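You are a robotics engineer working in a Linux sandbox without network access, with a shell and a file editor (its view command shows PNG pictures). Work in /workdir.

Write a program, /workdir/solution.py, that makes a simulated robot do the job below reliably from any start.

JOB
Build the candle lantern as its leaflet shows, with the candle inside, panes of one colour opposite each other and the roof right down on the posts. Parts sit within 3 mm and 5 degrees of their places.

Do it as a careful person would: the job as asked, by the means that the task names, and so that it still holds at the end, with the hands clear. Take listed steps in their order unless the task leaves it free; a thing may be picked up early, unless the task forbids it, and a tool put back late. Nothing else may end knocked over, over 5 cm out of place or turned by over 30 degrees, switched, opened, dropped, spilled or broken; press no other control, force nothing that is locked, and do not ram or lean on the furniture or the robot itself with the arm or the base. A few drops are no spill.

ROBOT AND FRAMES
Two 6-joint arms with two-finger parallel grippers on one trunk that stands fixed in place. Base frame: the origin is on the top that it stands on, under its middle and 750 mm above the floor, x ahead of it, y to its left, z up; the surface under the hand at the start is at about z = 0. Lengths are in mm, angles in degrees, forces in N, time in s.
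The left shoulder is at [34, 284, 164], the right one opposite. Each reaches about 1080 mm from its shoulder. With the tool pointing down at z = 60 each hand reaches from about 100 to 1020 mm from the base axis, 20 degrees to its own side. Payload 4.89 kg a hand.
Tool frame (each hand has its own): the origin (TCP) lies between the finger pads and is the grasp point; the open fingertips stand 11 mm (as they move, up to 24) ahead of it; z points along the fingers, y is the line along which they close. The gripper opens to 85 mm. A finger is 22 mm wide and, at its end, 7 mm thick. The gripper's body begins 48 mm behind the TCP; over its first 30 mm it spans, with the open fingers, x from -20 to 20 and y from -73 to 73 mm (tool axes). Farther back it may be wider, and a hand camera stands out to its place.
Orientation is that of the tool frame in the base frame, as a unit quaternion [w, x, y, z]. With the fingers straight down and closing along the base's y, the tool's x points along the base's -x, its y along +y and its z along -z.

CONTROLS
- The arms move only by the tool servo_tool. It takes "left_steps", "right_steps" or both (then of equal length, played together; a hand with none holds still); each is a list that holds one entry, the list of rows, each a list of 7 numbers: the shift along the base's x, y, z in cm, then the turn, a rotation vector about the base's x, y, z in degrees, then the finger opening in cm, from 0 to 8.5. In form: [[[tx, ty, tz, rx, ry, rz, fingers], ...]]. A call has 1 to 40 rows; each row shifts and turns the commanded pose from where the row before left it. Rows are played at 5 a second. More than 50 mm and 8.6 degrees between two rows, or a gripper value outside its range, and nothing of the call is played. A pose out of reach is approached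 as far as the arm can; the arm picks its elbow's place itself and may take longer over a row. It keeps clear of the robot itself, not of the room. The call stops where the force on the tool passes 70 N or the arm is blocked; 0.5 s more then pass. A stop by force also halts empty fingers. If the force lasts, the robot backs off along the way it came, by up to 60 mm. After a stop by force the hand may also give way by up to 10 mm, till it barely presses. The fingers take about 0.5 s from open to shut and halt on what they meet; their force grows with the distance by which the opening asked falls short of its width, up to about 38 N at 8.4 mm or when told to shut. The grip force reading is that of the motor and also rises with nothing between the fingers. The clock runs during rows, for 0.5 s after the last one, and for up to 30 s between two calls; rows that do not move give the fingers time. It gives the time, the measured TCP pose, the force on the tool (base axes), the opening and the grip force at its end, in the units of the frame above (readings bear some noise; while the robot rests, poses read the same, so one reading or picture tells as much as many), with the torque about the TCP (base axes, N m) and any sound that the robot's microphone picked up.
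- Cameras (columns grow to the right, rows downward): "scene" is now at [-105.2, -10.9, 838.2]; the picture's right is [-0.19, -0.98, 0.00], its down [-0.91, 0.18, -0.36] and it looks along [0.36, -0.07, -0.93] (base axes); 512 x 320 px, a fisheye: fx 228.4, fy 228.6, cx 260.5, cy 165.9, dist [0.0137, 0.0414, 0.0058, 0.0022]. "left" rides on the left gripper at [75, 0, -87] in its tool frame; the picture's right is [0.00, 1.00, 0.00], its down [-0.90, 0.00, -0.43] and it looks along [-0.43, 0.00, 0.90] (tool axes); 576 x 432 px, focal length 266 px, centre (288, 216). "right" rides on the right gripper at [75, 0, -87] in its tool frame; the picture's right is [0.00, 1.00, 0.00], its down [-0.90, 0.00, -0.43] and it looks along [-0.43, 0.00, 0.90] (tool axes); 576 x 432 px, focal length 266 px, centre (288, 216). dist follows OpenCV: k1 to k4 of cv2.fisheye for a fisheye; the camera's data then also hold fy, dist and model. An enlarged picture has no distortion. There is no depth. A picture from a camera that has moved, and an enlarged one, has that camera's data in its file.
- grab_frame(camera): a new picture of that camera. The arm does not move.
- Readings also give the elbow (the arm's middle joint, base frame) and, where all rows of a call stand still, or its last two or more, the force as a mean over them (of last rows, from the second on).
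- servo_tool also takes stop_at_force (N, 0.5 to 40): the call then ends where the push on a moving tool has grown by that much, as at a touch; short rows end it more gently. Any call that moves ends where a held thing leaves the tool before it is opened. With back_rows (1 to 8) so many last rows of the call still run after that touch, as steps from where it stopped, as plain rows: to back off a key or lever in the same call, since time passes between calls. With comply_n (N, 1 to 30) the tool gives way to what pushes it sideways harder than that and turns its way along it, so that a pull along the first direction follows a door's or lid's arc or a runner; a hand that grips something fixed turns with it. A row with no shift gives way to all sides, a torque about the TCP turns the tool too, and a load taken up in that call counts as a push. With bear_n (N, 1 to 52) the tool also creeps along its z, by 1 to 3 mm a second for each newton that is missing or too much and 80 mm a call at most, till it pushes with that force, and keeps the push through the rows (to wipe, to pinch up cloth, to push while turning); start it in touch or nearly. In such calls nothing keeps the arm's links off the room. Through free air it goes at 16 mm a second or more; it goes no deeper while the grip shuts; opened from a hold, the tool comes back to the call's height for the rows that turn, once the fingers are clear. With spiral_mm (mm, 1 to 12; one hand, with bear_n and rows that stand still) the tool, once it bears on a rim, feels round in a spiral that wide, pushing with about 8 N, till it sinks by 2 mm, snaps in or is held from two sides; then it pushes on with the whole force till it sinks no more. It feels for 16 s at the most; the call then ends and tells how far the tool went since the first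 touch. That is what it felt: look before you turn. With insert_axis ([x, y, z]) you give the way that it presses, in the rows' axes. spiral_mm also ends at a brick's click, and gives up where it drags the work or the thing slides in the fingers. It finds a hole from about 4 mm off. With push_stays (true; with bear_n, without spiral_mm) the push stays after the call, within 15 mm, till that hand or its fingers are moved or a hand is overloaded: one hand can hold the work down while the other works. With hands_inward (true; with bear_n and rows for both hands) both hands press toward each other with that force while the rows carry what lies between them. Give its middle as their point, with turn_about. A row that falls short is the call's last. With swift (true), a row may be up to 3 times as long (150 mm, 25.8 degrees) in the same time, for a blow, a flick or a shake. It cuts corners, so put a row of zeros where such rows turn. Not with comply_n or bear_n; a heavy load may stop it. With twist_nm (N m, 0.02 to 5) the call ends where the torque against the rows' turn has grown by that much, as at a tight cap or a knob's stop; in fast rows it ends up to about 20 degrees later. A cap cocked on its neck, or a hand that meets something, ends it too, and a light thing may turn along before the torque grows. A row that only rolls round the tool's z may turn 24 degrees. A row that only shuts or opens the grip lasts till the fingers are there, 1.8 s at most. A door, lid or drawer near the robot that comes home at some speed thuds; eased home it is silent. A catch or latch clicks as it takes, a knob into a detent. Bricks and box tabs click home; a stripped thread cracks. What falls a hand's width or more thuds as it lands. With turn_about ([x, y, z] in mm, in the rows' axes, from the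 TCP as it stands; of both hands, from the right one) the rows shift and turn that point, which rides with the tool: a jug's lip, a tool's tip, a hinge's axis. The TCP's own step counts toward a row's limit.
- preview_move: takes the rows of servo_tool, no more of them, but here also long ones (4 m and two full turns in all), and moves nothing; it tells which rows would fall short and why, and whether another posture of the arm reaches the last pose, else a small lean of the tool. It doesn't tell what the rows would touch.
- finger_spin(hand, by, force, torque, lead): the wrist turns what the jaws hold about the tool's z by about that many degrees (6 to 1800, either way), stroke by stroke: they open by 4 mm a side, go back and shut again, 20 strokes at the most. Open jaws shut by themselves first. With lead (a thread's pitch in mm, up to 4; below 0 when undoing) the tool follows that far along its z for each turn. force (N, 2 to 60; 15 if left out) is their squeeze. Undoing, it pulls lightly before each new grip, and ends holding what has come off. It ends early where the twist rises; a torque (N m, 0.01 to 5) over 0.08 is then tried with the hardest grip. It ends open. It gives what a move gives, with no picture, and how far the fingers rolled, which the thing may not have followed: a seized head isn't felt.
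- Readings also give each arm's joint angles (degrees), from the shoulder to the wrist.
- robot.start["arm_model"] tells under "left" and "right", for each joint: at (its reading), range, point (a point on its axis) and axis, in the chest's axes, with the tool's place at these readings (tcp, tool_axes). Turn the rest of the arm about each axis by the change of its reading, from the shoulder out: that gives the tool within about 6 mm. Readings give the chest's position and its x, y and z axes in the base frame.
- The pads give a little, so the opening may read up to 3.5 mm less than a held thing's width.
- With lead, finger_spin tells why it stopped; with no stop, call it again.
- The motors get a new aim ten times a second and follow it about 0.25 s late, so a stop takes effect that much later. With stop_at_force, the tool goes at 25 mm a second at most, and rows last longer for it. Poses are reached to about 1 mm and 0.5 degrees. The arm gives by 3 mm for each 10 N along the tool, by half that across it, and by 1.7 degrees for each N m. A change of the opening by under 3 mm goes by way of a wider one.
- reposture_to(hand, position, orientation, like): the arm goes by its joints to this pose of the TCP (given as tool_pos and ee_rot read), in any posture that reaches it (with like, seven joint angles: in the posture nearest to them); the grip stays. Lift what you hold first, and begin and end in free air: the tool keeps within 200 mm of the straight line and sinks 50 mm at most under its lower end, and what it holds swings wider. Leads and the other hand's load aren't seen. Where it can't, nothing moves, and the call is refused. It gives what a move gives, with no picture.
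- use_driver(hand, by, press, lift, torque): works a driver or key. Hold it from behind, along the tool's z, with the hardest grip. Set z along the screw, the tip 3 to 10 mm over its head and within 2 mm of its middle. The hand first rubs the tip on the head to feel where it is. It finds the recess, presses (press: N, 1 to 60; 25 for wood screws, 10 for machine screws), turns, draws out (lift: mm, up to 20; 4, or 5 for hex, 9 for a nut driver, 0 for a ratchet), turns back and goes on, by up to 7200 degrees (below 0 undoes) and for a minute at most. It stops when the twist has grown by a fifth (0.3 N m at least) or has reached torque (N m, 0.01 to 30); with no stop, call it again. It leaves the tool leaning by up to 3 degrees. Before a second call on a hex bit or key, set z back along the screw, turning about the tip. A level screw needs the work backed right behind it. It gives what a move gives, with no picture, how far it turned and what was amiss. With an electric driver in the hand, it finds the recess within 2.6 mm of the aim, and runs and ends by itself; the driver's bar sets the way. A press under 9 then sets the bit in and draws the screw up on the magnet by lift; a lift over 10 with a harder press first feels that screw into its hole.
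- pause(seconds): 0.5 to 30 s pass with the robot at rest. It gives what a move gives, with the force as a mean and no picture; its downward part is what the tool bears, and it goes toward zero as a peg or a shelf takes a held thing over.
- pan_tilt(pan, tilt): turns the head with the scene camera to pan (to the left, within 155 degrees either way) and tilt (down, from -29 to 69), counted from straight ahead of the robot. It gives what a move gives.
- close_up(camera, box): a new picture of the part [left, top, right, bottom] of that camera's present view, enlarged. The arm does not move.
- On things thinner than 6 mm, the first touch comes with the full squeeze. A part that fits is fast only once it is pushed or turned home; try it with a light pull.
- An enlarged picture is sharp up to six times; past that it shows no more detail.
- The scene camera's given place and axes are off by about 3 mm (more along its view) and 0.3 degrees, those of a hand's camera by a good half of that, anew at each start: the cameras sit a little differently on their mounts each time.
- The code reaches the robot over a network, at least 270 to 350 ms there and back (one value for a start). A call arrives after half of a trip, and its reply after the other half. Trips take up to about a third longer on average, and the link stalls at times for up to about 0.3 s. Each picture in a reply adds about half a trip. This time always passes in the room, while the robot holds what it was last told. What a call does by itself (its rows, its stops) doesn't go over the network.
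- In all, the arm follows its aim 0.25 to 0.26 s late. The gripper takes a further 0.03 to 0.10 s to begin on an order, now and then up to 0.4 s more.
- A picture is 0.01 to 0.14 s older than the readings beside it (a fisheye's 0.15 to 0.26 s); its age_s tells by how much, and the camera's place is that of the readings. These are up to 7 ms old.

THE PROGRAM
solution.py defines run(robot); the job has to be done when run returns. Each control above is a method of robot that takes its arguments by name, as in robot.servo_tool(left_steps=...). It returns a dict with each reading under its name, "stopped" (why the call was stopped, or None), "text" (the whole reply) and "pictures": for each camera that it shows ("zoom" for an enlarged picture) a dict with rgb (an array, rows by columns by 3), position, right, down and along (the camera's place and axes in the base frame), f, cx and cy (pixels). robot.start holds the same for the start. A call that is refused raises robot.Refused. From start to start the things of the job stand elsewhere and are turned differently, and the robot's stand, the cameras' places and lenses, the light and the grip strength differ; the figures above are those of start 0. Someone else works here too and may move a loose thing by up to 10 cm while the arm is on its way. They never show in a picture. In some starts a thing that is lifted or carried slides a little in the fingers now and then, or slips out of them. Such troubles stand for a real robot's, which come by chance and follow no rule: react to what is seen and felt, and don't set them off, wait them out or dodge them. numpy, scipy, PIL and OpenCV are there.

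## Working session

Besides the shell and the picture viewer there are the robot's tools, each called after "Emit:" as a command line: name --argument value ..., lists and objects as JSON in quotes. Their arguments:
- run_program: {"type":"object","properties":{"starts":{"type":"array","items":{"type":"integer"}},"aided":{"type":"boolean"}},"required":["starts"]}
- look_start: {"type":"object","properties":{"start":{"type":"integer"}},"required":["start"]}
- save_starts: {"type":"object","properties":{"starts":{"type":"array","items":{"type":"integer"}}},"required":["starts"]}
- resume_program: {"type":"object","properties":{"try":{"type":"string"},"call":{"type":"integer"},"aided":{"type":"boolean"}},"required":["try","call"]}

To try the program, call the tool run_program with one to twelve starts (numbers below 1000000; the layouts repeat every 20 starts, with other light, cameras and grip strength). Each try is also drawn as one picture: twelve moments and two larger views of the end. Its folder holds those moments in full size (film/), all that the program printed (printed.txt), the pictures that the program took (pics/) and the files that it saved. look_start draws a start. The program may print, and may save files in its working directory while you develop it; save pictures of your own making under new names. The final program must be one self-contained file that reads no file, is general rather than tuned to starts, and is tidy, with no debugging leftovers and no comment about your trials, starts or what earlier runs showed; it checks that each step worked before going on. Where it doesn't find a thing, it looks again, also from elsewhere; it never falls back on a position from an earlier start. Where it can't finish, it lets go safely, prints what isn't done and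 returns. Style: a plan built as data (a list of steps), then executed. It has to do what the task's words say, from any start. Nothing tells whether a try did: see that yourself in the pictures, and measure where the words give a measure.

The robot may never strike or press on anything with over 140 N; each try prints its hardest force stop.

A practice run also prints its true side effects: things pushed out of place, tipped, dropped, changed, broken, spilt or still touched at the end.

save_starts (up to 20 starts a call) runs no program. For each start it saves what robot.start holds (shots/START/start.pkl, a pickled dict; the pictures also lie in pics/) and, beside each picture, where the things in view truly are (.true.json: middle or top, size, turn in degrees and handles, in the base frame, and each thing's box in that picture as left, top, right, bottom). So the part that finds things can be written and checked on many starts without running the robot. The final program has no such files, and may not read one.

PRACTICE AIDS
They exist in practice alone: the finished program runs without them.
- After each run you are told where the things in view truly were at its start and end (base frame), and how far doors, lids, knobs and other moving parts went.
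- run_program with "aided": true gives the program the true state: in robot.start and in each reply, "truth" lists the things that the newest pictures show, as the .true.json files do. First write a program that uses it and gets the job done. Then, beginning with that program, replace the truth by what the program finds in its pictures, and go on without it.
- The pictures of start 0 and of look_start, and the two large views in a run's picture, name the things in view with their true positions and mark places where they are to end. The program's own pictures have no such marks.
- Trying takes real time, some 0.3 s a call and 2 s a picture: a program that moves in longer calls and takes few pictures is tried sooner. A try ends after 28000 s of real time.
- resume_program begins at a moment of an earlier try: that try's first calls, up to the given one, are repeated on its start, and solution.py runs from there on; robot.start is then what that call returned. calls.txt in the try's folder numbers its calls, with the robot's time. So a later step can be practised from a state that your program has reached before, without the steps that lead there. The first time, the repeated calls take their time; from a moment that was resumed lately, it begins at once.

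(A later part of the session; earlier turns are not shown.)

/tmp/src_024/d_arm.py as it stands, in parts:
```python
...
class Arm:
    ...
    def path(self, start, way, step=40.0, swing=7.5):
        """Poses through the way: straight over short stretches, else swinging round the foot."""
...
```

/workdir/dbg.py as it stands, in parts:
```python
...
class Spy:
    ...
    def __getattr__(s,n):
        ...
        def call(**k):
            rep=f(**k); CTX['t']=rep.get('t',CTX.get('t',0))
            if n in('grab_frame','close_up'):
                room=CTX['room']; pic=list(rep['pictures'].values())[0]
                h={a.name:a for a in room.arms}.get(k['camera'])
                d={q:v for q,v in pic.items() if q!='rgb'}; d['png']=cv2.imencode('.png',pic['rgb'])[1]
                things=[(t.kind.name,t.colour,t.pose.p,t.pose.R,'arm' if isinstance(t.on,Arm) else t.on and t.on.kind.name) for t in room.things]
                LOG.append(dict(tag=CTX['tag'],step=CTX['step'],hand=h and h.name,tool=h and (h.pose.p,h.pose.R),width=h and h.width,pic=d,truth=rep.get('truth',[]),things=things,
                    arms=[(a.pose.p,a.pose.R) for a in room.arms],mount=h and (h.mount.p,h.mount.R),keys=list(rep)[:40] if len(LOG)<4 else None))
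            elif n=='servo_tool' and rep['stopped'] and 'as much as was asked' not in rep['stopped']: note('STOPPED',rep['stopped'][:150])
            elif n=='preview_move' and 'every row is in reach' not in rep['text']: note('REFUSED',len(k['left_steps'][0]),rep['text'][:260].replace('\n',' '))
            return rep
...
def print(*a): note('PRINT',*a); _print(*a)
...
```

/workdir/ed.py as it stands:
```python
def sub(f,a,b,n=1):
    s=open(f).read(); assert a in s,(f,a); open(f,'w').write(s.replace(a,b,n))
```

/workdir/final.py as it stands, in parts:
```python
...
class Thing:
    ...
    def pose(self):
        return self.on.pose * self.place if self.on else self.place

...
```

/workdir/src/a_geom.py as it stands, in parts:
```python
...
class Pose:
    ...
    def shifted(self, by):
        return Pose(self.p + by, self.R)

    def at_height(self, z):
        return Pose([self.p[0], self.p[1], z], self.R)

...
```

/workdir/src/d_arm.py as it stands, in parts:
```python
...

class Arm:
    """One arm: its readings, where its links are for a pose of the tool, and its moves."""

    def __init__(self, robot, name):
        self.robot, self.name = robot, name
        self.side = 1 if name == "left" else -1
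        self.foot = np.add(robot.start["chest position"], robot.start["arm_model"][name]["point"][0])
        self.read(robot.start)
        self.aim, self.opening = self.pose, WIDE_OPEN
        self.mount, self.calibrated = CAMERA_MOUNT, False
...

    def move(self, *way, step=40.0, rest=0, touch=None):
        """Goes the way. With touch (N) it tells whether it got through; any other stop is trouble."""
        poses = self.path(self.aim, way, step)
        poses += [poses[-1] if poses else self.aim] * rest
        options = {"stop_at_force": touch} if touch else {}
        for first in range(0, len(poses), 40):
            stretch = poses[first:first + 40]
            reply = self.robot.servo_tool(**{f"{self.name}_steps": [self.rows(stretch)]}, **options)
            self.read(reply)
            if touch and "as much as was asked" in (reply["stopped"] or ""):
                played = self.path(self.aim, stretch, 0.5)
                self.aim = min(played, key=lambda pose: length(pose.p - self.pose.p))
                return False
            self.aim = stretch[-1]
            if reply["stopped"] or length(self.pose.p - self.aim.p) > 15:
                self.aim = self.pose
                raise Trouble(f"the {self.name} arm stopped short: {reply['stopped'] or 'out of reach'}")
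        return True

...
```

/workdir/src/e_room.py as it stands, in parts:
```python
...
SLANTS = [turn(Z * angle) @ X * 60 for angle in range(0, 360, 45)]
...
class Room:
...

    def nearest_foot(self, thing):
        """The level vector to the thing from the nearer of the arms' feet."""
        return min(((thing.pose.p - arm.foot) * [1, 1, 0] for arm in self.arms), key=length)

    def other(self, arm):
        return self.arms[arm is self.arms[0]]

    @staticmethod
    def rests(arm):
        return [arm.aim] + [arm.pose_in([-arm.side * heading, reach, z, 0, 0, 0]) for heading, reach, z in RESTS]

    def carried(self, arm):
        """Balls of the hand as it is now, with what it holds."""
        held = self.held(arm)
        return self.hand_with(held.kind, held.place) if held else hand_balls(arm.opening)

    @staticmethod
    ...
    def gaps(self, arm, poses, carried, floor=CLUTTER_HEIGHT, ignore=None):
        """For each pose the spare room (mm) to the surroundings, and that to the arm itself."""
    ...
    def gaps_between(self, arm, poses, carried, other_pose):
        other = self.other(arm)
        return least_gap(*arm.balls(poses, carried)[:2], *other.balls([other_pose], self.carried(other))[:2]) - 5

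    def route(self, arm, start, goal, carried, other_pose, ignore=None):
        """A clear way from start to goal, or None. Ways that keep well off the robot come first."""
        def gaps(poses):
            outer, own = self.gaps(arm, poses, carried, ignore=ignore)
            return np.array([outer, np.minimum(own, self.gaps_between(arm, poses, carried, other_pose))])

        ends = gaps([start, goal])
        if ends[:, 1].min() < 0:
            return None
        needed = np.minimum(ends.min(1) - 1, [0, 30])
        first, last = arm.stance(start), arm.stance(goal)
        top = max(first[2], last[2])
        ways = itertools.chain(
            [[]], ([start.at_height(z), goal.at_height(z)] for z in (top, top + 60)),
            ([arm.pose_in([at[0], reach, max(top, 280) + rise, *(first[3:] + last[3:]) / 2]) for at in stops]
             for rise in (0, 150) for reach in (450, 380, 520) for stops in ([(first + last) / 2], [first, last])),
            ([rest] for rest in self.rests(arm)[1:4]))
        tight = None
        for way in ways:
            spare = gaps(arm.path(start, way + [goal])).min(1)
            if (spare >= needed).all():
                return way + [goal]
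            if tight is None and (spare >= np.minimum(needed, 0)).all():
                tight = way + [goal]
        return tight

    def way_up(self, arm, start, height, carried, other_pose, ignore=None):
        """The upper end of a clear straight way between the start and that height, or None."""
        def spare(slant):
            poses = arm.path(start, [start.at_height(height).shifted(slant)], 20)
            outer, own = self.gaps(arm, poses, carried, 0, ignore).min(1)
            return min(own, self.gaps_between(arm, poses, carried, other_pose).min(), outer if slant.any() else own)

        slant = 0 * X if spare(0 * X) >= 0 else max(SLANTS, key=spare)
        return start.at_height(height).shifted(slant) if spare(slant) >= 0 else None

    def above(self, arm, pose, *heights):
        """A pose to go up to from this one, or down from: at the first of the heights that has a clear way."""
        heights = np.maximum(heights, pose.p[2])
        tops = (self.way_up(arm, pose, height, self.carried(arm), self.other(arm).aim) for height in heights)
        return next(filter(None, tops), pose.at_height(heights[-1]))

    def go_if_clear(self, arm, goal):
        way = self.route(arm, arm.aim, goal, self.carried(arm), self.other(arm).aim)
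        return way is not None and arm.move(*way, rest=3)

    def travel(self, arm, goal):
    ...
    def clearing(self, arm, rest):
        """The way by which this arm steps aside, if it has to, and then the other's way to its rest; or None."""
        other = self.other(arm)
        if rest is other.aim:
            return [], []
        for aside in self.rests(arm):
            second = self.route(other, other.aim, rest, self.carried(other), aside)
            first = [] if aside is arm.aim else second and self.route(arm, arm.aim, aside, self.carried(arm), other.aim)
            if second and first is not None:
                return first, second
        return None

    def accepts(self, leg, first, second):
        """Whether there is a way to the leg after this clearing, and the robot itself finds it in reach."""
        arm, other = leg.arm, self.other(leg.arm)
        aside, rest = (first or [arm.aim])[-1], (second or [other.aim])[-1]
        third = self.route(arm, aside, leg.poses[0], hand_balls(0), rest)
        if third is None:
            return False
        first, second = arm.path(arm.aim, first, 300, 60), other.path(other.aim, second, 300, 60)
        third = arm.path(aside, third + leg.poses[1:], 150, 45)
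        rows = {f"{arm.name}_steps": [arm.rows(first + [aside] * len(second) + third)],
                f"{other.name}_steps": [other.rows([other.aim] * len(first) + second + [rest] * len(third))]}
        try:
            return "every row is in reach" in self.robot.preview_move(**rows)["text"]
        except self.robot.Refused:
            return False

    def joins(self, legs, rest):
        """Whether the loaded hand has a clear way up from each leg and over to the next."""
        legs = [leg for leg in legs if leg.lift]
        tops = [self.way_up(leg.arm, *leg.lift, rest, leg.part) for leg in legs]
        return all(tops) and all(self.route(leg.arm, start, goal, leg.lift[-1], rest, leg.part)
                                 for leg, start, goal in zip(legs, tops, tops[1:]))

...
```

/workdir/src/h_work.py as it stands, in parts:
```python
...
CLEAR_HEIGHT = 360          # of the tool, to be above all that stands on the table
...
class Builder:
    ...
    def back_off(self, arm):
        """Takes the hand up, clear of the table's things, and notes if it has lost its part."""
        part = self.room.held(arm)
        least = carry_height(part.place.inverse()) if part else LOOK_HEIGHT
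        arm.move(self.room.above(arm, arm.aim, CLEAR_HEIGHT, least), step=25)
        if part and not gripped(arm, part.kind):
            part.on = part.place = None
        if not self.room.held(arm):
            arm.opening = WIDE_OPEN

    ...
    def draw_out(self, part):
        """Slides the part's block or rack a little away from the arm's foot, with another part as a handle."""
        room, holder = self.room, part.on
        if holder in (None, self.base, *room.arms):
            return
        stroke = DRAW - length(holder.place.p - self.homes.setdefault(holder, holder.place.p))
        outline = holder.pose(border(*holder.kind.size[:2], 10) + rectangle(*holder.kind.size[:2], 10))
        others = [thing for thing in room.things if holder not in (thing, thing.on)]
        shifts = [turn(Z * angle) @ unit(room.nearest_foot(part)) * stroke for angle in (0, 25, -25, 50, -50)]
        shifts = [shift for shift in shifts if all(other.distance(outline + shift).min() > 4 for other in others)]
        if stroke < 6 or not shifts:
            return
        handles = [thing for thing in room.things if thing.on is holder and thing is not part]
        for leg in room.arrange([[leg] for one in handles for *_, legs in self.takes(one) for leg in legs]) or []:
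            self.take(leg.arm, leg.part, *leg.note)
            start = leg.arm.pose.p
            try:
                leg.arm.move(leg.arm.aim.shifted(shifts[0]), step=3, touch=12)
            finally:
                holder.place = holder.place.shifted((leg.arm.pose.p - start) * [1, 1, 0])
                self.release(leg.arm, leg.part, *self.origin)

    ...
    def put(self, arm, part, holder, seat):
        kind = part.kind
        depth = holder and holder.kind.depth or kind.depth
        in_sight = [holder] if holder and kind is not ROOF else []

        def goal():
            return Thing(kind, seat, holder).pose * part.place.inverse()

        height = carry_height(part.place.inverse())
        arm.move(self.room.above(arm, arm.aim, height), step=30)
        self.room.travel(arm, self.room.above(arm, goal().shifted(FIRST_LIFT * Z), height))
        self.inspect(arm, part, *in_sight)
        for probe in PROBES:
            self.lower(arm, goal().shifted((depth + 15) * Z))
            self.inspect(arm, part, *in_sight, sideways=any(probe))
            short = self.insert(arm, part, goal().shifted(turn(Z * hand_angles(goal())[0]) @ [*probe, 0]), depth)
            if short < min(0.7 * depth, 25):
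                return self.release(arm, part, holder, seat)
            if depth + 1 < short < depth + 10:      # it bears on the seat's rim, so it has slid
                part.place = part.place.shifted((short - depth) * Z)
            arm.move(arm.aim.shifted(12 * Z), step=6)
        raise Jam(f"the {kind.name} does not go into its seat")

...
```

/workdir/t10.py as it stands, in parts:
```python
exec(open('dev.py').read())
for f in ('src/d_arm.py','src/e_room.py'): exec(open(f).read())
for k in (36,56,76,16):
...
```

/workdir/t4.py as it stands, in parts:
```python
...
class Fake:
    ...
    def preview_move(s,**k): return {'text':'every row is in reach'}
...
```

```bash
cd /workdir && cat src/g_eyes.py; cat t4.py
```

```text
# ---------------------------------------------------------------- keeping track of the things

# So much of a thing's outline has to be where it should be: to find it, to follow it, and to follow it in the hand.
SEEN, SURE, HELD = 0.65, 0.55, 0.45
# Stances to look over the table from, one after the other: heading towards the other arm, reach, height, lean.
LOOKOUTS = [(0, 404, 430, 28), (-12, 400, 400, 0), (-35, 400, 430, 28), (0, 440, 500, 40)]
# Views of the base that settle how a camera sits on its hand: yaws to choose from, distance, offset in the picture.
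MOUNT_VIEWS = [((0, 15, -15), 270, 0), ((75, 60, 45, 90, 30), 270, 0.25), ((-75, -60, -45, -90, -30), 270, 0.25),
               ((0, 15, -15), 250, -0.35)]


def on_table(thing, span):
    """Spans for the fit of a thing that can only slide and turn on the table."""
    return [span, span, 0, 0, 0, 0 if thing.kind is CANDLE else span]


def merit(found):
    return found.support * min(1, len(found.edges.points) / 24) if found.edges else 0


class Eyes:
    """Keeps the room's things where the cameras show them."""

    def __init__(self, room):
        self.room, self.robot = room, room.robot

    def look(self, arm, *things):
        """A view from the hand, enlarged on these things."""
        if not things:
            return View(self.robot.grab_frame(camera=arm.name)["pictures"][arm.name], arm)
        whole = View(self.robot.start["pictures"][arm.name], arm)
        corners = [thing.corners for thing in self.room.things if thing in things or thing.on in things]
        pixels = np.clip(whole.project(np.vstack(corners)), 0, whole.size)
        half = whole.size / 2 * np.clip(((np.ptp(pixels, axis=0) + 40) / whole.size).max(), 0.4, 1)
        middle = np.clip((pixels.min(0) + pixels.max(0)) / 2, half, whole.size - half)
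        frame = [int(value) for value in (*(middle - half), *(middle + half))]
        return View(self.robot.close_up(camera=arm.name, box=frame)["pictures"]["zoom"], arm)

    def overview(self):
        """The middle of the head camera's view, which shows the table."""
        return View(self.robot.close_up(camera="scene", box=[156, 50, 356, 250])["pictures"]["zoom"])

    def survey(self, wanted):
        """Finds what stands on the table, looking from more and more places until the wanted things are found."""
        room, chart = self.room, Chart()
        self.robot.pan_tilt(pan=0, tilt=69)
        for lookout in LOOKOUTS:
            room.spread(*lookout)
            held = [room.held(arm) for arm in room.arms if room.held(arm)]
            for view in [self.look(arm) for arm in room.arms] + [self.overview()]:
                chart.add(view, room.arms, held)
            if lookout is LOOKOUTS[0] and not room.things:
                room.sides = [side * max(side * y, side * chart.open_to(side * 400, side))
                              for y, side in zip(room.sides, (-1, 1))]
            missing = [thing for thing in room.kit if not thing.on and not self.locate(thing, chart) and wanted(thing)]
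            if not missing and self.tell_colours(chart):
                return
        raise Trouble(f"cannot find the {missing[0].kind.name}" if missing else "cannot tell the panes' colours")

    def locate(self, thing, chart):
        """Puts the thing where the chart's views show it, and tells whether they do."""
        kept, room = thing.place, self.room
        others = [other for other in room.things if other is not thing and not other.on]

        def seen_at(holder, place, span):
            thing.on, thing.place = holder, place
            if not holder and any(other.distance(thing.middle) < 0 for other in others):
                return Fit(place)
            fits = [fit(view, room.things, thing, on_table(thing, span)) for view, *_ in chart.views]
            return max(fits, key=lambda one: merit(one) + 0.25 * (merit(one) > SEEN and bool(one.edges.view.hand)))

        guesses = [] if kept else [(holder, seat, 3, 1) for holder, seat in room.free_seats(thing.kind)]
        if thing.kind not in (POST, PANE):
            signs, yaws = signs_of(thing, room.kit), np.arange(0, thing.kind.symmetry, 6) + (kept.yaw if kept else 0)
            guesses += [(None, pose, 12, score) for pose, score in chart.places(signs, yaws, kept and (kept.p, 140))]
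            if kept:
                guesses += [(None, kept, 4, score + 0.05) for _, score in chart.places(signs, yaws[:1], (kept.p, 8), 1)]
        sights = [(seen_at(holder, place, span), score, holder, place) for holder, place, span, score in guesses]
        sights = [(merit(found) + score, holder, place if holder else found.pose)
                  for found, score, holder, place in sights if merit(found) > SEEN and score > 0.4]
        _, thing.on, thing.place = max(sights, key=lambda sight: sight[0], default=(0, None, kept))
        return bool(sights)

    def tell_colours(self, chart):
        """The two warmer of the panes are the amber ones. Tells whether the colours are known."""
        panes = [thing for thing in self.room.kit if thing.kind is PANE]
        if not panes[0].colour:
            warmth = np.array([chart.warmth(pane) for pane in panes])
            if not np.diff(np.sort(warmth))[1] > 0.2 or np.isnan(warmth).any():
                return False
            for pane, value in zip(panes, warmth):
                pane.colour = "amber" if value > np.median(warmth) else "blue"
        return True

    def track(self, view, thing):
        """Measures anew where the thing stands."""
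        near, far = (fit(view, self.room.things, thing, on_table(thing, span)) for span in (2, 11))
        found = far if far.support > near.support + 0.08 else near
        if found.support < SURE:
            raise Trouble(f"the {thing.kind.name} is not where it was")
        thing.place = found.pose

    def confirm(self, view, thing):
        """Makes sure, from too close to measure well, that the thing has stayed where it was."""
        found = fit(view, self.room.things, thing, on_table(thing, 2))
        if found.support < 0.3 or length(found.pose.p - thing.pose.p) > 3.5:
            raise Trouble(f"the {thing.kind.name} has moved")

    def follow_slide(self, view, part):
        """Measures how far the held part has slid along the fingers since it was taken."""
        arm, kept, fits = part.on, part.place, []
        for slide in range(0, 37, 6):
            part.place = kept.at_height(part.taken + slide)
            fits.append(fit(view, self.room.things, part, [0, 0, 3.5, 0, 0, 0], arm.pose, ends=True))
        found = next(one for one in fits if one.contrast >= 0.65 * max(other.contrast for other in fits))
        slide = arm.pose.inverse()(found.pose.p)[2] - part.taken
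        part.place = kept.at_height(part.taken + slide * (slide > 1.5)) if found.support > HELD else kept

    def follow_shift(self, view, part):
        """Measures how far the held part has shifted along the fingers' pads."""
        found = fit(view, self.room.things, part, [5, 0, 0, 0, 0, 0], ends=part.kind is PANE)
        if found.support > HELD and length(found.pose.p - part.pose.p) > 1:
            part.place = part.on.pose.inverse() * found.pose

    def calibrate(self, arm):
        """Finds how the camera sits on the hand, if it can view the base from several sides."""
        room, base, views = self.room, self.room.base, []
        for yaws, distance, offset in MOUNT_VIEWS:
            target = CAMERA_MOUNT(unit(np.array([offset, -0.12, 1])) * distance)
            options = []
            for (i, yaw), (j, lean) in itertools.product(enumerate(yaws), enumerate((15, 5, 25, 35))):
                pose = hand_pose(base.pose(28 * Z), yaw, lean) * Pose(-target)
                cost = 2 * i + 3 * j + 0.03 * abs(arm.stance(pose)[1] - 420)
                options.append([Leg(arm, [pose], hand_balls(WIDE_OPEN), cost)])
            for leg in room.arrange(options) or []:
                room.travel(arm, leg.poses[0])
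                views.append(self.look(arm, base))
        if len(views) < 3:
            return
        for spans in ([10, 10, 5, 0, 0, 6], on_table(base, 2)):
            for view in views:
                view.camera = view.tool * arm.mount
            fits = [fit(view, room.things, base, spans) for view in views]
            fits = [found for found in fits if found.support > SURE]
            if len(fits) < 3:
                raise Trouble("the base is not where it was")
            arm.mount, base.place = adjust_mount(CAMERA_MOUNT, fits)
        arm.calibrated = True
exec(open('dev.py').read())
import json,sys
class Fake:
    class Refused(Exception): pass
    def __init__(s,i): s.start=pickle.load(open(f'shots/{i}/start.pkl','rb'))
    def preview_move(s,**k): return {'text':'every row is in reach'}
def truth(i):
    d={}
    for f in glob.glob(f'shots/{i}/pics/*.true.json'):
        for t in json.load(open(f))['things']: d.setdefault(t['name'],{})[tuple(t['centre'])]=t
    return {k:list(v.values()) for k,v in d.items()}
WALL={0:-592,4:-640,8:-592,1:-640,2:-640,11:-588,17:-740,16:-840}
def setup(i):
    b=Builder(Fake(i)); room=b.room; T=truth(i); tp=lambda t: upright(*t['centre'][:2],0,t['yaw'])
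    base,block,rack,candle,roof=room.kit[:5]
    base.place=tp(T['lantern base'][0])
    P=np.array([t['centre'] for t in T['lantern post']]).mean(0); block.place=upright(P[0],P[1],0,T['lantern post'][0]['yaw'])
    if 'pane block' in T: rack.place=tp(T['pane block'][0])
    elif i==0: rack.place=upright(248.5,-295,0,-82)
    else:
        P=np.array([t['centre'] for t in T['lantern pane']]).mean(0); rack.place=upright(P[0],P[1],0,T['lantern pane'][0]['yaw'])
    candle.place=tp(T['lantern candle'][0]); roof.place=tp(T['lantern roof'][0])
    for t,c in zip(room.kit[-4:],('amber','blue','blue','amber')): t.colour=c
    room.sides=[min(room.sides[0],WALL.get(i,-540)),736]
    for arm in room.arms: arm.aim=arm.pose=room.rests(arm)[1]; arm.calibrated=True
    return b
def plan(b):
    room=b.room; out=[]
    for step in PLAN:
        seats=[s for s in step.seats if all(length(s.p-p.place.p)>1 for p in b.built)]
        parts=[t for t in room.kit if (t.kind,t.colour)==(step.kind,step.colour) and t not in b.built]
        for part in parts:
            r=room.choose(b.options(part,seats))
            if r: break
        b.built.append(part)
        if r is None: out.append(f'{step.kind.name}:NONE{np.round(part.pose.p[:2])}'); part.on=b.base; part.place=seats[0]; continue
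        (a,c),f1,f2=r; arm=a.arm; o=room.other(arm); rest=(f2 or [o.aim])[-1]; o.aim=o.pose=rest; hold=a.note[1]
        out.append(f'{step.kind.name[:2]}:{arm.name[0]}{hand_angles(hold)[1]:.0f}{"^" if hold.p[2]>step.kind.grip_height+10 else ""}/{-o.side*o.stance(rest)[0]:.0f}')
        part.on=b.base; part.place=c.note[0]; arm.aim=arm.pose=c.poses[0].at_height(200).shifted((b.base.pose.p-part.pose.p)*[1,1,0])
    return out
if __name__=='__main__':
  for i in map(int,sys.argv[1:]):
    b=setup(i); t0=time.time(); print(i,' '.join(plan(b)),f'front {b.room.front:.0f} {time.time()-t0:.1f}s',flush=True)
```

```bash
cd /workdir && grep -v REFUSED runs/026_start161/notes.txt | sed -n '/t=3[4-9][0-9]\]/,$p' | cut -c1-200 | head -30; awk '$2>405 && $2<425' runs/026_start161/calls.txt | grep -v preview; echo; awk '$2>534 && $2<548' runs/026_start161/calls.txt| grep -v preview; echo;  awk '$2>425 && $2<456' runs/026_start181/calls.txt | grep -v preview;  grep -v REFUSED runs/026_start181/notes.txt | grep -B6 -A3 "no arm" | cut -c1-200
```

```text
[41 t=346]  slide post lean 0 true [-0.6 -0.1 -0.6] tilt 0 fit [-0.  -1.5] 1.0 used 0.0 w 18.1
[41 t=346]  track put base [0.92, 0.92] 157 moved 1.3 err [0.4 0.7 0. ] yaw -0.3 tilt 0
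[42 t=356]  slide post lean 0 true [-0.1  0.4 -0. ] tilt 0 fit [ 0.  -1.5] 1.0 used 0.0 w 18.1
[42 t=356]  track put base [0.96, 0.96] 301 moved 0.3 err [0.1 0.5 0. ] yaw -0.3 tilt 0
[42 t=370]  insert post [-0.7 -0.1 -0.2] [-1.1  0.4  0.3]
[43 t=377]  track check base [0.91, 0.91] 340 moved 0.5 err [0.  0.1 0. ] yaw -0.1 tilt 0
[43 t=377]  check post 1.0 [-0.2 -0.1  0.4] err [ 0.3  0.  -0.5] yaw -0.1 tilt 0
[43 t=390] TAKE pane right [ 326.2 -329.2] [-68.  -0.   0.] h 84.0
[44 t=399]  track take  rack [0.91, 0.9] 278 moved 2.4 err [ 0.7 -0.2 -0. ] yaw -0.4 tilt 0
[45 t=407]  confirm  rack 0.9 0.5
[46 t=412]  confirm  rack 0.8 0.4
[46 t=422] PRINT amber pane 1 between the posts: no arm had room for it
[49 t=432] survey [-644.  736.] [('base', [223.0, -156.0], 69), ('lock', [383.0, 122.0], 81), ('rack', [268.0, -353.0], 113), ('roof', [244.0, 39.0], 6)] ['a', 'b', 'b', 'a']
[49 t=484] TAKE pane right [ 334. -325.] [-67.  -0.   0.] h 84.0
[50 t=522]  track take  rack [0.86, 0.86] 276 moved 2.2 err [ 0.4  0.3 -0. ] yaw -0.1 tilt 0
[51 t=530]  confirm  rack 0.9 0.6
[52 t=536]  confirm  rack 0.9 0.3
[52 t=546] PRINT amber pane 1 between the posts: no arm had room for it
[55 t=556] survey [-644.  736.] [('base', [223.0, -156.0], 69), ('lock', [384.0, 122.0], 81), ('rack', [282.0, -349.0], 113), ('roof', [244.0, 39.0], 6)] ['a', 'b', 'b', 'a']
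[55 t=571] TAKE pane left [ 215.8 -376.4] [-67.  -0.   0.] h 84.0
[55 t=575] PRINT amber pane 1 between the posts: the left arm stopped short: out of reach
[58 t=585] survey [-644.  736.] [('base', [224.0, -156.0], 69), ('lock', [384.0, 121.0], 81), ('rack', [282.0, -349.0], 113), ('roof', [244.0, 38.0], 6)] ['a', 'b', 'b', 'a']
[58 t=598] TAKE pane left [ 215.7 -377.3] [-67.  -0.   0.] h 84.0
[59 t=605]  track take  rack [0.9, 0.89] 277 moved 1.3 err [ 0.4  0.5 -0. ] yaw -0.1 tilt 0
[60 t=613]  confirm  rack 0.9 0.0
[61 t=622]  confirm  rack 0.8 0.5
[62 t=626]  slideL pane lean 0 true [-0.1 -0.1 -0.5] tilt 0 fit [-0.   0.7] 1.0 used 0.0 w 2.9
[63 t=632]  slide pane lean 0 true [ 0.1 -0.2 -0.3] tilt 0 fit [0.  0.1] 1.0 used 0.0 w 2.9
[63 t=632]  track put base [0.86, 0.85] 203 moved 0.5 err [0.  0.1 0. ] yaw -0.2 tilt 0
[64 t=638]  slide pane lean 0 true [ 0.3 -0.2  0. ] tilt 0 fit [0.  0.2] 1.0 used 0.0 w 2.9
228 405.7 s servo_tool
229 407.1 s servo_tool
230 407.5 s close_up
231 410.6 s servo_tool
232 412.3 s servo_tool
233 412.7 s close_up
234 414.8 s servo_tool
235 416.7 s servo_tool
236 418.4 s servo_tool
237 420.1 s servo_tool
238 421.9 s servo_tool
239 423.0 s servo_tool

379 535.7 s servo_tool
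380 536.1 s close_up
381 538.2 s servo_tool
382 540.7 s servo_tool
383 542.4 s servo_tool
384 544.0 s servo_tool
385 545.9 s servo_tool
386 547.0 s servo_tool

277 426.3 s servo_tool
278 426.6 s close_up
279 429.9 s servo_tool
280 431.6 s servo_tool
281 433.0 s servo_tool
282 434.5 s servo_tool
283 434.8 s close_up
284 437.9 s servo_tool
285 439.5 s servo_tool
286 441.0 s servo_tool
287 442.4 s servo_tool
288 442.8 s close_up
289 445.0 s servo_tool
290 448.4 s servo_tool
291 450.5 s servo_tool
292 452.1 s servo_tool
293 454.0 s servo_tool
294 455.0 s servo_tool
[43 t=384]  track check base [0.87, 0.87] 342 moved 0.7 err [0.1 0.2 0. ] yaw -0.1 tilt 0
[43 t=384]  check post 0.9 [ 0.5 -0.9 -0. ] err [ 0.2  0.5 -0.5] yaw 0.9 tilt 0
[43 t=408] TAKE pane right [ 325.8 -324.4] [-68.  -0.   0.] h 84.0
[44 t=426]  track take  rack [0.91, 0.91] 280 moved 3.5 err [ 0.6  0.3 -0. ] yaw -0.2 tilt 0
[45 t=434]  confirm  rack 0.9 0.4
[46 t=442]  confirm  rack 0.8 0.2
[46 t=454] PRINT amber pane 1 between the posts: no arm had room for it
[49 t=464] survey [-636.  736.] [('base', [226.0, -159.0], 69), ('lock', [385.0, 121.0], 81), ('rack', [294.0, -342.0], 113), ('roof', [246.0, 37.0], 6)] ['a', 'b', 'b', 'a']
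[49 t=477] TAKE pane left [ 227.9 -370.4] [-67.  -0.   0.] h 84.0
[50 t=483]  track take  rack [0.88, 0.88] 253 moved 2.1 err [-0.4 -0.7 -0. ] yaw 0.1 tilt 0
```

```bash
cd /workdir && cat > solution.py <<'EOF'
import numpy as np
def run(robot):
    s=robot.start
    print(s['right_tool_pos'],s['right_force'],s['right_grip_width'])
    d=np.array([0.97,0.24])
    for k in range(12):
        r=robot.servo_tool(right_steps=[[[.3*d[0],.3*d[1],0,0,0,0,0]]])
        print(k,r['right_tool_pos'],r['right_force'],r['right_torque'],r['right_grip_width'],r['stopped'])
EOF
```

```text
(no output)
```

Emit:
resume_program --try "026_start161" --call 234

```text
start 161: the program ran to its end; ended at 421 s after 12 calls; force stops 0; side effects: la pane2 is still touched; picture: runs/027_start161/film.png
truly, at the start (base frame, mm): lantern base middle [224.0, -156.0, 14.0], turned 69.0 degrees; lantern post middle [409.0, 89.0, 69.0], turned -99.0 degrees; lantern post middle [418.0, 148.0, 69.0], turned -99.0 degrees; lantern post middle [359.0, 157.0, 69.0], turned -99.0 degrees; lantern post middle [349.0, 98.0, 69.0], turned -99.0 degrees; lantern pane middle [236.0, -364.0, 56.0], turned -67.0 degrees; lantern pane middle [325.0, -327.0, 56.0], turned -67.0 degrees; lantern pane middle [280.0, -345.0, 56.0], turned -67.0 degrees; lantern candle middle [22.0, -205.0, 28.0], turned -174.0 degrees; lantern roof middle [244.0, 40.0, 32.0], turned -174.0 degrees; lantern leaflet middle [509.0, -206.0, 133.0], turned -81.0 degrees; post block middle [384.0, 123.0, 14.0], turned -99.0 degrees; pane block middle [258.0, -354.0, 13.0], turned -67.0 degrees; wick rod middle [263.0, 318.0, 71.0], turned 90.0 degrees; wick rod middle [317.0, 372.0, 71.0], turned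 90.0 degrees
truly, at the end (base frame, mm): lantern base middle [224.0, -156.0, 14.0], turned 69.0 degrees; lantern post middle [172.0, -179.0, 69.0], turned 159.0 degrees; lantern post middle [247.0, -208.0, 69.0], turned -111.0 degrees; lantern post middle [201.0, -104.0, 69.0], turned -111.0 degrees; lantern post middle [276.0, -133.0, 69.0], turned -111.0 degrees; lantern pane middle [224.0, -373.0, 56.0], turned -67.0 degrees; lantern pane middle [268.0, -355.0, 56.0], turned -67.0 degrees; lantern pane middle [358.0, -319.0, 56.0], turned -67.0 degrees; lantern pane middle [313.0, -337.0, 56.0], turned -67.0 degrees; lantern candle middle [223.0, -155.0, 51.0], turned 160.0 degrees; lantern roof middle [244.0, 40.0, 32.0], turned -174.0 degrees; pane block middle [291.0, -346.0, 13.0], turned -67.0 degrees; lantern leaflet middle [509.0, -206.0, 133.0], turned -81.0 degrees; rod block middle [290.0, 345.0, 20.0], turned -90.0 degrees; post block middle [383.0, 124.0, 14.0], turned -99.0 degrees; taper rack leaflet middle [538.0, 570.0, 133.0], turned -90.0 degrees
[324.5, -326.6, 92.4] [-0.5, 0.1, 0.2] 2.5
0 [326.7, -327.0, 92.4] [-2.0, -0.7, -0.1] [-0.02, 0.17, 0.01] 2.5 None
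1 [329.6, -326.0, 92.3] [-2.6, -1.1, -0.1] [-0.08, 0.22, 0.0] 2.5 None
2 [332.1, -325.5, 92.3] [-3.7, -1.1, 0.8] [-0.08, 0.24, -0.02] 2.5 None
3 [334.8, -325.0, 92.2] [-2.5, -1.3, 1.4] [-0.07, 0.2, -0.03] 2.5 None
4 [337.6, -324.0, 92.1] [-3.4, -1.0, 2.5] [-0.08, 0.28, -0.01] 2.5 None
5 [340.7, -323.4, 92.5] [-3.5, 0.0, 1.0] [-0.06, 0.21, -0.04] 2.5 None
6 [344.1, -322.2, 92.8] [-2.5, -0.7, 0.0] [-0.06, 0.2, -0.01] 2.5 None
7 [347.4, -322.0, 92.5] [-2.7, 0.5, 1.0] [0.0, 0.18, -0.08] 2.5 None
8 [349.5, -320.8, 92.1] [-4.2, -0.8, 1.8] [-0.08, 0.24, -0.06] 2.5 None
9 [353.4, -320.1, 92.2] [-2.9, -1.1, 0.8] [-0.04, 0.22, 0.0] 2.5 None
10 [355.6, -319.1, 92.2] [-3.6, -1.6, 1.2] [-0.05, 0.22, -0.03] 2.5 None
11 [358.6, -318.7, 92.4] [-4.1, -0.6, 0.9] [-0.08, 0.2, -0.02] 2.5 None
```

```bash
cd /workdir && cat > solution.py <<'EOF'
import numpy as np
def run(robot):
    s=robot.start
    d=np.array([0.99,0.15])
    for k,(f,sg) in enumerate([(12,1),(12,-1),(12,1),(20,-1),(20,1),(12,-1)]):
        r=robot.servo_tool(right_steps=[[[.29*d[0]*sg,.29*d[1]*sg,0,0,0,0,0]]*(13 if k==0 else 8)],stop_at_force=f)
        print(k,r['right_tool_pos'],r['right_force'],r['right_torque'],r['right_grip_width'],r['stopped'])
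        if k==0: print(r['text'][:400])
EOF
```

```text
(no output)
```

Emit:
resume_program --try "026_start161" --call 234

```text
start 161: the program ran to its end; ended at 422 s after 6 calls; force stops 0; side effects: la pane2 is still touched; picture: runs/028_start161/film.png
truly, at the start (base frame, mm): lantern base middle [224.0, -156.0, 14.0], turned 69.0 degrees; lantern post middle [409.0, 89.0, 69.0], turned -99.0 degrees; lantern post middle [418.0, 148.0, 69.0], turned -99.0 degrees; lantern post middle [359.0, 157.0, 69.0], turned -99.0 degrees; lantern post middle [349.0, 98.0, 69.0], turned -99.0 degrees; lantern pane middle [236.0, -364.0, 56.0], turned -67.0 degrees; lantern pane middle [325.0, -327.0, 56.0], turned -67.0 degrees; lantern pane middle [280.0, -345.0, 56.0], turned -67.0 degrees; lantern candle middle [22.0, -205.0, 28.0], turned -174.0 degrees; lantern roof middle [244.0, 40.0, 32.0], turned -174.0 degrees; lantern leaflet middle [509.0, -206.0, 133.0], turned -81.0 degrees; post block middle [384.0, 123.0, 14.0], turned -99.0 degrees; pane block middle [258.0, -354.0, 13.0], turned -67.0 degrees; wick rod middle [263.0, 318.0, 71.0], turned 90.0 degrees; wick rod middle [317.0, 372.0, 71.0], turned 90.0 degrees
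truly, at the end (base frame, mm): lantern base middle [224.0, -156.0, 14.0], turned 69.0 degrees; lantern post middle [172.0, -179.0, 69.0], turned 159.0 degrees; lantern post middle [247.0, -208.0, 69.0], turned -111.0 degrees; lantern post middle [201.0, -104.0, 69.0], turned -111.0 degrees; lantern post middle [276.0, -133.0, 69.0], turned -111.0 degrees; lantern pane middle [171.0, -386.0, 56.0], turned -67.0 degrees; lantern pane middle [215.0, -368.0, 56.0], turned -67.0 degrees; lantern pane middle [300.0, -330.0, 56.0], turned -67.0 degrees; lantern pane middle [257.0, -350.0, 56.0], turned -67.0 degrees; lantern candle middle [223.0, -155.0, 51.0], turned 160.0 degrees; lantern roof middle [244.0, 40.0, 32.0], turned -174.0 degrees; pane block middle [235.0, -359.0, 13.0], turned -67.0 degrees; lantern leaflet middle [509.0, -206.0, 133.0], turned -81.0 degrees; wick rod middle [319.0, 316.0, 71.0], turned 90.0 degrees; wick rod middle [317.0, 372.0, 71.0], turned 90.0 degrees; rod block middle [290.0, 345.0, 20.0], turned -90.0 degrees
0 [332.6, -326.0, 92.5] [0.0, 1.2, 0.2] [0.04, -0.01, -0.01] 2.5 stopped in row 5 (right hand): the force on the tool changed by as much as was asked; the commanded pose now lies on the row's line, as far along as the tool got
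t: 409.6
left_tool_pos: [461.1, 287.6, 401.1]
left_ee_rot: [0.001, -0.003, 1.0, -0.002]
left_force: [-0.7, 0.6, -0.5]
left_torque: [0.0, 0.02, 0.02]
left_grip_width: 84.9
left_grasp_force: 0.1
left_joint angles: [-0.3, -11.8, 0.0, 92.6, 80.9, 89.8, 0.0]
left_elbow: [-25.4, 412.5, 579.3]
right_tool_pos: [332.6, -326.0, 92.5]
right_ee_rot: [0.002, 0.553, 0.833, -0.001]
right_force: [0.0, 1.2, 0.2]
r
1 [311.2, -328.2, 92.5] [3.6, 0.4, 1.1] [0.07, -0.23, 0.0] 2.5 None
2 [321.2, -327.7, 92.3] [0.7, 0.9, 0.7] [0.07, -0.09, -0.01] 2.5 stopped in row 6 (right hand): the force on the tool changed by as much as was asked; the commanded pose now lies on the row's line, as far along as the tool got
3 [299.5, -330.6, 92.6] [1.9, 0.8, 0.0] [0.06, -0.19, 0.06] 2.5 None
4 [320.6, -327.2, 92.1] [-2.8, -1.3, 2.2] [-0.04, 0.26, -0.02] 2.5 None
5 [299.2, -329.6, 92.7] [2.9, 0.2, 0.3] [0.04, -0.2, 0.01] 2.5 None
```

```bash
cd /workdir && cp -r src /tmp/src_026 && cat > /tmp/e.py <<'EOF'
from ed import sub
sub('src/d_arm.py','''class Arm:
    """One arm''','''def in_reach(robot, paths):
    """Whether the robot itself finds that its arms can take these poses, one after the other."""
    rows = {f"{arm.name}_steps": [arm.rows(poses)] for arm, poses in paths.items()}
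    try:
        return "every row is in reach" in robot.preview_move(**rows)["text"]
    except robot.Refused:
        return False


class Arm:
    """One arm''')
sub('src/d_arm.py','''    def move(self, *way,''','''    def reaches(self, way):
        return in_reach(self.robot, {self: self.path(self.aim, way, 80, 15)})

    def move(self, *way,''')
sub('src/e_room.py','''    def route(self, arm, start, goal, carried, other_pose, ignore=None):
        """A clear way from start to goal, or None. Ways that keep well off the robot come first."""''',
'''    def routes(self, arm, start, goal, carried, other_pose, ignore=None):
        """Clear ways from start to goal. Those that keep well off the robot come first."""''')
sub('src/e_room.py','''        if ends[:, 1].min() < 0:
            return None
''','''        if ends[:, 1].min() < 0:
            return
''')
sub('src/e_room.py','''        tight = None
        for way in ways:
            spare = gaps(arm.path(start, way + [goal])).min(1)
            if (spare >= needed).all():
                return way + [goal]
            if tight is None and (spare >= np.minimum(needed, 0)).all():
                tight = way + [goal]
        return tight

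    def way_up(self, arm, start, height, carried, other_pose, ignore=None):
        """The upper end of a clear straight way between the start and that height, or None."""
''','''        tight = []
        for way in ways:
            spare = gaps(arm.path(start, way + [goal])).min(1)
            if (spare >= needed).all():
                yield way + [goal]
            elif (spare >= np.minimum(needed, 0)).all():
                tight.append(way + [goal])
        yield from tight

    def route(self, *ends_and_surroundings):
        return next(self.routes(*ends_and_surroundings), None)

    def tops(self, arm, start, height, carried, other_pose, ignore=None):
        """The upper ends of clear straight ways between the start and that height, the upright one first."""
        @cache
''')
sub('src/e_room.py','''        def spare(slant):
            poses = arm.path(start, [start.at_height(height).shifted(slant)], 20)
            outer, own = self.gaps(arm, poses, carried, 0, ignore).min(1)
            return min(own, self.gaps_between(arm, poses, carried, other_pose).min(), outer if slant.any() else own)

        slant = 0 * X if spare(0 * X) >= 0 else max(SLANTS, key=spare)
        return start.at_height(height).shifted(slant) if spare(slant) >= 0 else None

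    def above(self, arm, pose, *heights):
        """A pose to go up to from this one, or down from: at the first of the heights that has a clear way."""
        heights = np.maximum(heights, pose.p[2])
        tops = (self.way_up(arm, pose, height, self.carried(arm), self.other(arm).aim) for height in heights)
        return next(filter(None, tops), pose.at_height(heights[-1]))

    def go_if_clear(self, arm, goal):
        way = self.route(arm, arm.aim, goal, self.carried(arm), self.other(arm).aim)
        return way is not None and arm.move(*way, rest=3)
''','''        def spare(top):
            poses = arm.path(start, [top], 20)
            outer, own = self.gaps(arm, poses, carried, 0, ignore).min(1)
            return min(own, self.gaps_between(arm, poses, carried, other_pose).min(), own if top is plumb else outer)

        plumb = start.at_height(max(height, start.p[2]))
        if spare(plumb) >= 0:
            yield plumb
        yield from (top for top in sorted(map(plumb.shifted, SLANTS), key=spare, reverse=True) if spare(top) >= 0)

    def above(self, arm, pose, height):
        """A pose at that height to go down from to this one."""
        return next(self.tops(arm, pose, height, self.carried(arm), self.other(arm).aim), pose.at_height(height))

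    def rise(self, arm, *heights):
        """Takes the hand up to the first of the heights that has a clear way, else to the last."""
        tops = (top for height in heights for top in self.tops(arm, arm.aim, height, *self.now(arm)))
        least = arm.aim.at_height(max(heights[-1], arm.aim.p[2]))
        arm.move(next((top for top in tops if arm.reaches([top])), least), step=25)

    def go_if_clear(self, arm, goal):
        way = next(filter(arm.reaches, self.routes(arm, arm.aim, goal, *self.now(arm))), None)
        return way is not None and arm.move(*way, rest=3)
''')
sub('src/e_room.py','''        return next(self.tops(arm, pose, height, self.carried(arm), self.other(arm).aim), pose.at_height(height))
''','''        return next(self.tops(arm, pose, height, *self.now(arm)), pose.at_height(height))
''')
sub('src/e_room.py','''    @staticmethod
    def hand_with(''','''    def now(self, arm):
        """What a way for this arm has to allow for: its loaded hand and the other arm's pose."""
        return self.carried(arm), self.other(arm).aim

    @staticmethod
    def hand_with(''')
sub('src/e_room.py','''self.route(arm, arm.aim, aside, self.carried(arm), other.aim)''','''self.route(arm, arm.aim, aside, *self.now(arm))''')
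sub('src/e_room.py','''        rows = {f"{arm.name}_steps": [arm.rows(first + [aside] * len(second) + third)],
                f"{other.name}_steps": [other.rows([other.aim] * len(first) + second + [rest] * len(third))]}
        try:
            return "every row is in reach" in self.robot.preview_move(**rows)["text"]
        except self.robot.Refused:
            return False
''','''        return in_reach(self.robot, {arm: first + [aside] * len(second) + third,
                                     other: [other.aim] * len(first) + second + [rest] * len(third)})
''')
sub('src/e_room.py','''[self.way_up(leg.arm, *leg.lift, rest, leg.part) for leg in legs]''','''[next(self.tops(leg.arm, *leg.lift, rest, leg.part), None) for leg in legs]''')
sub('src/h_work.py','''        arm.move(self.room.above(arm, arm.aim, CLEAR_HEIGHT, least), step=25)
''','''        self.room.rise(arm, CLEAR_HEIGHT, least)
''')
sub('src/h_work.py','''        arm.move(self.room.above(arm, arm.aim, height), step=30)
''','''        self.room.rise(arm, height)
''')
sub('src/h_work.py','step=3, touch=12)','step=3, touch=22)')
EOF
PYTHONPATH=. python3 /tmp/e.py && sed -i "s/note('REFUSED',len(k\['left_steps'\]\[0\])/note('REFUSED',list(k),len(list(k.values())[0][0])/" dbg.py && ./mk.sh && grep -n "class Pose" -A8 src/a_geom.py && python3 t4.py 1 3 16 17 2>&1 | tail -5; grep -n "way_up" -r src t34.py
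```

```text
 1369  8361 68572 final.py
44:class Pose:
45-    """A place p and axes R (as columns)."""
46-
47-    def __init__(self, p=(0, 0, 0), R=np.eye(3)):
48-        self.p, self.R = np.array(p, float), np.array(R, float)
49-
50-    def __call__(self, points):
51-        return np.asarray(points, float) @ self.R.T + self.p
52-
1 ca:r32/-0 po:l-0/0 po:l-0/0 po:l-0/0 po:l-0/0 pa:l-24/20 pa:r-0/-0 pa:l-8/0 pa:r-0/-0 ro:r-0/-0 front 569 8.8s
3 ca:l-0/40 po:l-0/40 po:l-0/40 po:l-0/40 po:l-0/40 pa:l-0/40 pa:r-0/-0 pa:l-0/20 pa:l-0/20 ro:l-0/20 front 586 6.2s
16 ca:r8/-0 po:r-0/-0 po:r-0/-0 po:r-0/-0 po:r-0/-0 pa:r8/-0 pa:r-0/-0 pa:r-0/-0 pa:r-0/-0 ro:r24/-0 front 610 5.9s
17 ca:r8/-0 po:r-0/-0 po:r-0/-0 po:r-0/-0 po:r-0/-0 pa:r24/-0 pa:r-0/-0 pa:r-0/-0 pa:r-0/-0 ro:r-0/-0 front 612 4.9s
t34.py:25:            top=b.room.way_up(arm,*a.lift,rest,t); sl=(top.p-a.poses[0].p)[:2]
```

```bash
cd /workdir && sed -i 's/top=b.room.way_up(arm,\*a.lift,rest,t)/top=next(b.room.tops(arm,*a.lift,rest,t))/' t34.py && cat src/a_geom.py src/b_kit.py
```

```text
import heapq
import itertools
from contextlib import contextmanager
from dataclasses import dataclass
from functools import cache

import cv2
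import numpy as np
from scipy.optimize import least_squares
from scipy.spatial import ConvexHull
from scipy.spatial.transform import Rotation

# ---------------------------------------------------------------- frames (mm, degrees)

X, Y, Z = np.eye(3)
DOWN = np.diag([-1.0, 1.0, -1.0])


class Trouble(Exception):
    """A step did not go as it should; it may be tried again."""


def turn(vector):
    """Rotation matrix of a rotation vector."""
    return cv2.Rodrigues(np.radians(np.array(vector, float)))[0]


def turn_vector(matrix):
    return Rotation.from_matrix(matrix).as_rotvec(degrees=True)


def wrap(angle, period=360.0):
    return (angle + period / 2) % period - period / 2


def length(vector):
    return np.linalg.norm(vector, axis=-1)


def unit(vector):
    return vector / np.maximum(length(vector), 1e-9)[..., None]


class Pose:
    """A place p and axes R (as columns)."""

    def __init__(self, p=(0, 0, 0), R=np.eye(3)):
        self.p, self.R = np.array(p, float), np.array(R, float)

    def __call__(self, points):
        return np.asarray(points, float) @ self.R.T + self.p

    def __mul__(self, other):
        return Pose(self(other.p), self.R @ other.R)

    def inverse(self):
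        back = np.linalg.inv(self.R)
        return Pose(-back @ self.p, back)

    def shifted(self, by):
        return Pose(self.p + by, self.R)

    def at_height(self, z):
        return Pose([self.p[0], self.p[1], z], self.R)

    def nudged(self, step):
        """The pose after a shift and a turn (six numbers) in its own axes."""
        return self * Pose(step[:3], turn(step[3:]))

    @property
    def yaw(self):
        return np.degrees(np.arctan2(self.R[1, 0] - self.R[0, 1], self.R[0, 0] + self.R[1, 1]))

    @property
    def tilt(self):
        return np.degrees(np.arccos(np.clip(self.R[2, 2], -1, 1)))


def upright(x, y, z=0.0, yaw=0.0):
    return Pose([x, y, z], turn(Z * yaw))


def angle_between(a, b):
    return np.degrees(np.arccos(np.clip(((a.R * b.R).sum() - 1) / 2, -1, 1)))


def hand_pose(p, yaw, lean=0.0, roll=0.0):
    """Fingers down, turned by yaw, then leaning about the closing line (camera up if positive)."""
    return Pose(p, turn(Z * yaw) @ turn(Y * lean) @ turn(X * roll) @ DOWN)


def hand_angles(pose):
    """Yaw, lean and roll."""
    R = pose.R @ DOWN
    return np.degrees([np.arctan2(R[1, 0], R[0, 0]), np.arcsin(np.clip(-R[2, 0], -1, 1)), np.arctan2(R[2, 1], R[2, 2])])

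# ---------------------------------------------------------------- the kit

QUARTERS = [upright(0, 0, 0, yaw) for yaw in (0, 90, 180, 270)]
BLOCK_SOCKETS = [quarter * upright(30, 30, 9) for quarter in QUARTERS]
RACK_SLOTS = [upright(0, y, 8) for y in (-72, -24, 24, 72)]
RECESS = upright(0, 0, 23)
BASE_SOCKETS = [quarter * upright(40, 40, 9) for quarter in QUARTERS]
GROOVES = [quarter * upright(0, 40, 28) for quarter in QUARTERS]
POST_TOPS = upright(0, 0, 120)


def rectangle(long, wide, z, at=(0, 0)):
    return [(at[0] + i * long / 2, at[1] + j * wide / 2, z) for i, j in ((1, 1), (-1, 1), (-1, -1), (1, -1))]


def circle(diameter, z):
    return [(diameter / 2 * np.cos(a), diameter / 2 * np.sin(a), z) for a in np.radians(range(0, 360, 15))]


class Solid:
    """A convex piece of one stuff, given by rings of corners."""

    def __init__(self, stuff, *rings):
        self.stuff, self.corners = stuff, np.vstack(rings).astype(float)
        self.planes = np.unique(ConvexHull(self.corners).equations.round(4), axis=0)


def box(stuff, long, wide, low, high, at=(0, 0)):
    return Solid(stuff, rectangle(long, wide, low, at), rectangle(long, wide, high, at))


@dataclass(eq=False)
class Kind:
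    """A sort of thing. Its origin is the middle of its foot."""
    name: str
    size: tuple
    symmetry: int               # it looks the same after a turn by this angle
    solids: list = ()
    signs: dict = None          # for each tint, points of it that show the tint ("no ..." for those that don't)
    grip_height: float = 0      # of the grasp point above the foot
    width: float = 0            # between the fingers
    opening: float = 0          # of the fingers round it
    depth: float = 0            # how far a part travels inside its seat in the lantern, or in this holder
    rises: tuple = (0,)         # by how much higher it may be gripped
    most_lean: int = 32         # of the hand that grips it

    def balls(self):
        """Rows of x, y, z and radius, in its own axes, that about fill it."""
        size = np.array(self.size, float)
        radius = max(10, size.min() / 2)
        lines = [np.linspace(-half, half, 1 + int(np.ceil(half / radius)))
                 for half in np.maximum(size / 2 - radius * 0.7, 0)]
        return np.array([[x, y, z + size[2] / 2, radius] for x, y, z in itertools.product(*lines)])


def border(long, wide, z):
    """Points along the sides of a rectangle."""
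    return [(i * long / 2, j * wide / 2, z) for k in (-0.7, 0, 0.7) for i, j in ((k, 1), (k, -1), (1, k), (-1, k))]


BASE = Kind("base", (116, 116, 28), 90,
            [box("slate", 116, 116, 0, 27.4)] + [box("hole", 13.8, 13.8, 27.4, 27.5, seat.p) for seat in BASE_SOCKETS],
            {"slate": border(104, 104, 28), "no slate": border(140, 140, 28), "spot": rectangle(80, 80, 28)})
BLOCK = Kind("post block", (104, 104, 28), 90,
             [box("wood", 104, 104, 0, 27.6)] + [box("hole", 13.8, 13.8, 27.6, 27.7, seat.p) for seat in BLOCK_SOCKETS],
             {"wood": border(92, 92, 28), "no wood": border(128, 128, 28)}, depth=19)
RACK = Kind("pane rack", (92, 192, 26), 180,
            [box("wood", 92, 192, 0, 25.7)] + [box("hole", 72, 4.4, 25.7, 25.8, seat.p) for seat in RACK_SLOTS],
            {"wood": border(80, 180, 28) + border(80, 90, 28), "no wood": border(116, 216, 28)}, depth=18)
CANDLE = Kind("candle", (40, 40, 55), 30,
              [Solid("wax", circle(37, 0), circle(40, 1.5), circle(40, 54.5), circle(39, 55))],
              {"wax": circle(28, 55)[::3], "no wax": circle(60, 55)[::3]},
              grip_height=38, width=40, opening=62, depth=5, most_lean=48)
POST = Kind("post", (18, 18, 119), 90,
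            [box("dark", 12.5, 12.5, 0, 19), box("dark", 8, 8, 19, 119)]
            + [Solid("dark", *(rectangle(side, side, z, quarter([5.5, 5.5, 0])) for side, z in
                               ((7, 19), (7, 115), (4, 119)))) for quarter in QUARTERS],
            {"dark": [(0, 0, 46), (0, 0, 101)]}, grip_height=100, width=18, opening=36, depth=19)
PANE = Kind("pane", (70, 3, 96), 180, [box("glass", 70, 3, 0, 96)], {},
            grip_height=84, width=3, opening=20, depth=100, rises=(0, 15))
ROOF = Kind("roof", (107, 107, 64), 90,
            [Solid("copper", rectangle(106.5, 106.5, 0), rectangle(106.5, 106.5, 11), rectangle(30, 30, 40)),
             box("copper", 26, 26, 40, 64)],
            {"copper": border(90, 90, 14) + rectangle(50, 50, 28), "no copper": border(128, 128, 14)},
            grip_height=65, width=26, opening=50, depth=8)
SEATS = {(BLOCK, POST): BLOCK_SOCKETS, (RACK, PANE): RACK_SLOTS, (BASE, CANDLE): [RECESS], (BASE, POST): BASE_SOCKETS,
         (BASE, PANE): GROOVES, (BASE, ROOF): [POST_TOPS]}


@dataclass(eq=False)
class Thing:
    kind: Kind
    place: Pose = None          # in the axes of what carries it; None until it is found
    on: object = None           # another thing or an arm; None for the table
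    colour: str = ""
    taken: float = 0            # how far along the fingers its foot was when they shut

    @property
    def found(self):
        return self.place is not None and getattr(self.on, "found", True)

    @property
    def pose(self):
        return self.on.pose * self.place if self.on else self.place

    @property
    def slide(self):
        return self.place.p[2] - self.taken

    @property
    def middle(self):
        return self.pose(Z * self.kind.size[2] / 2)

    @property
    def corners(self):
        long, wide, high = self.kind.size
        return self.pose(rectangle(long, wide, 0) + rectangle(long, wide, high))

    def distance(self, points):
        """From the box round the thing."""
        beyond = np.abs((points - self.middle) @ self.pose.R) - np.array(self.kind.size) / 2
        return length(np.maximum(beyond, 0)) + np.minimum(beyond.max(-1), 0)
```

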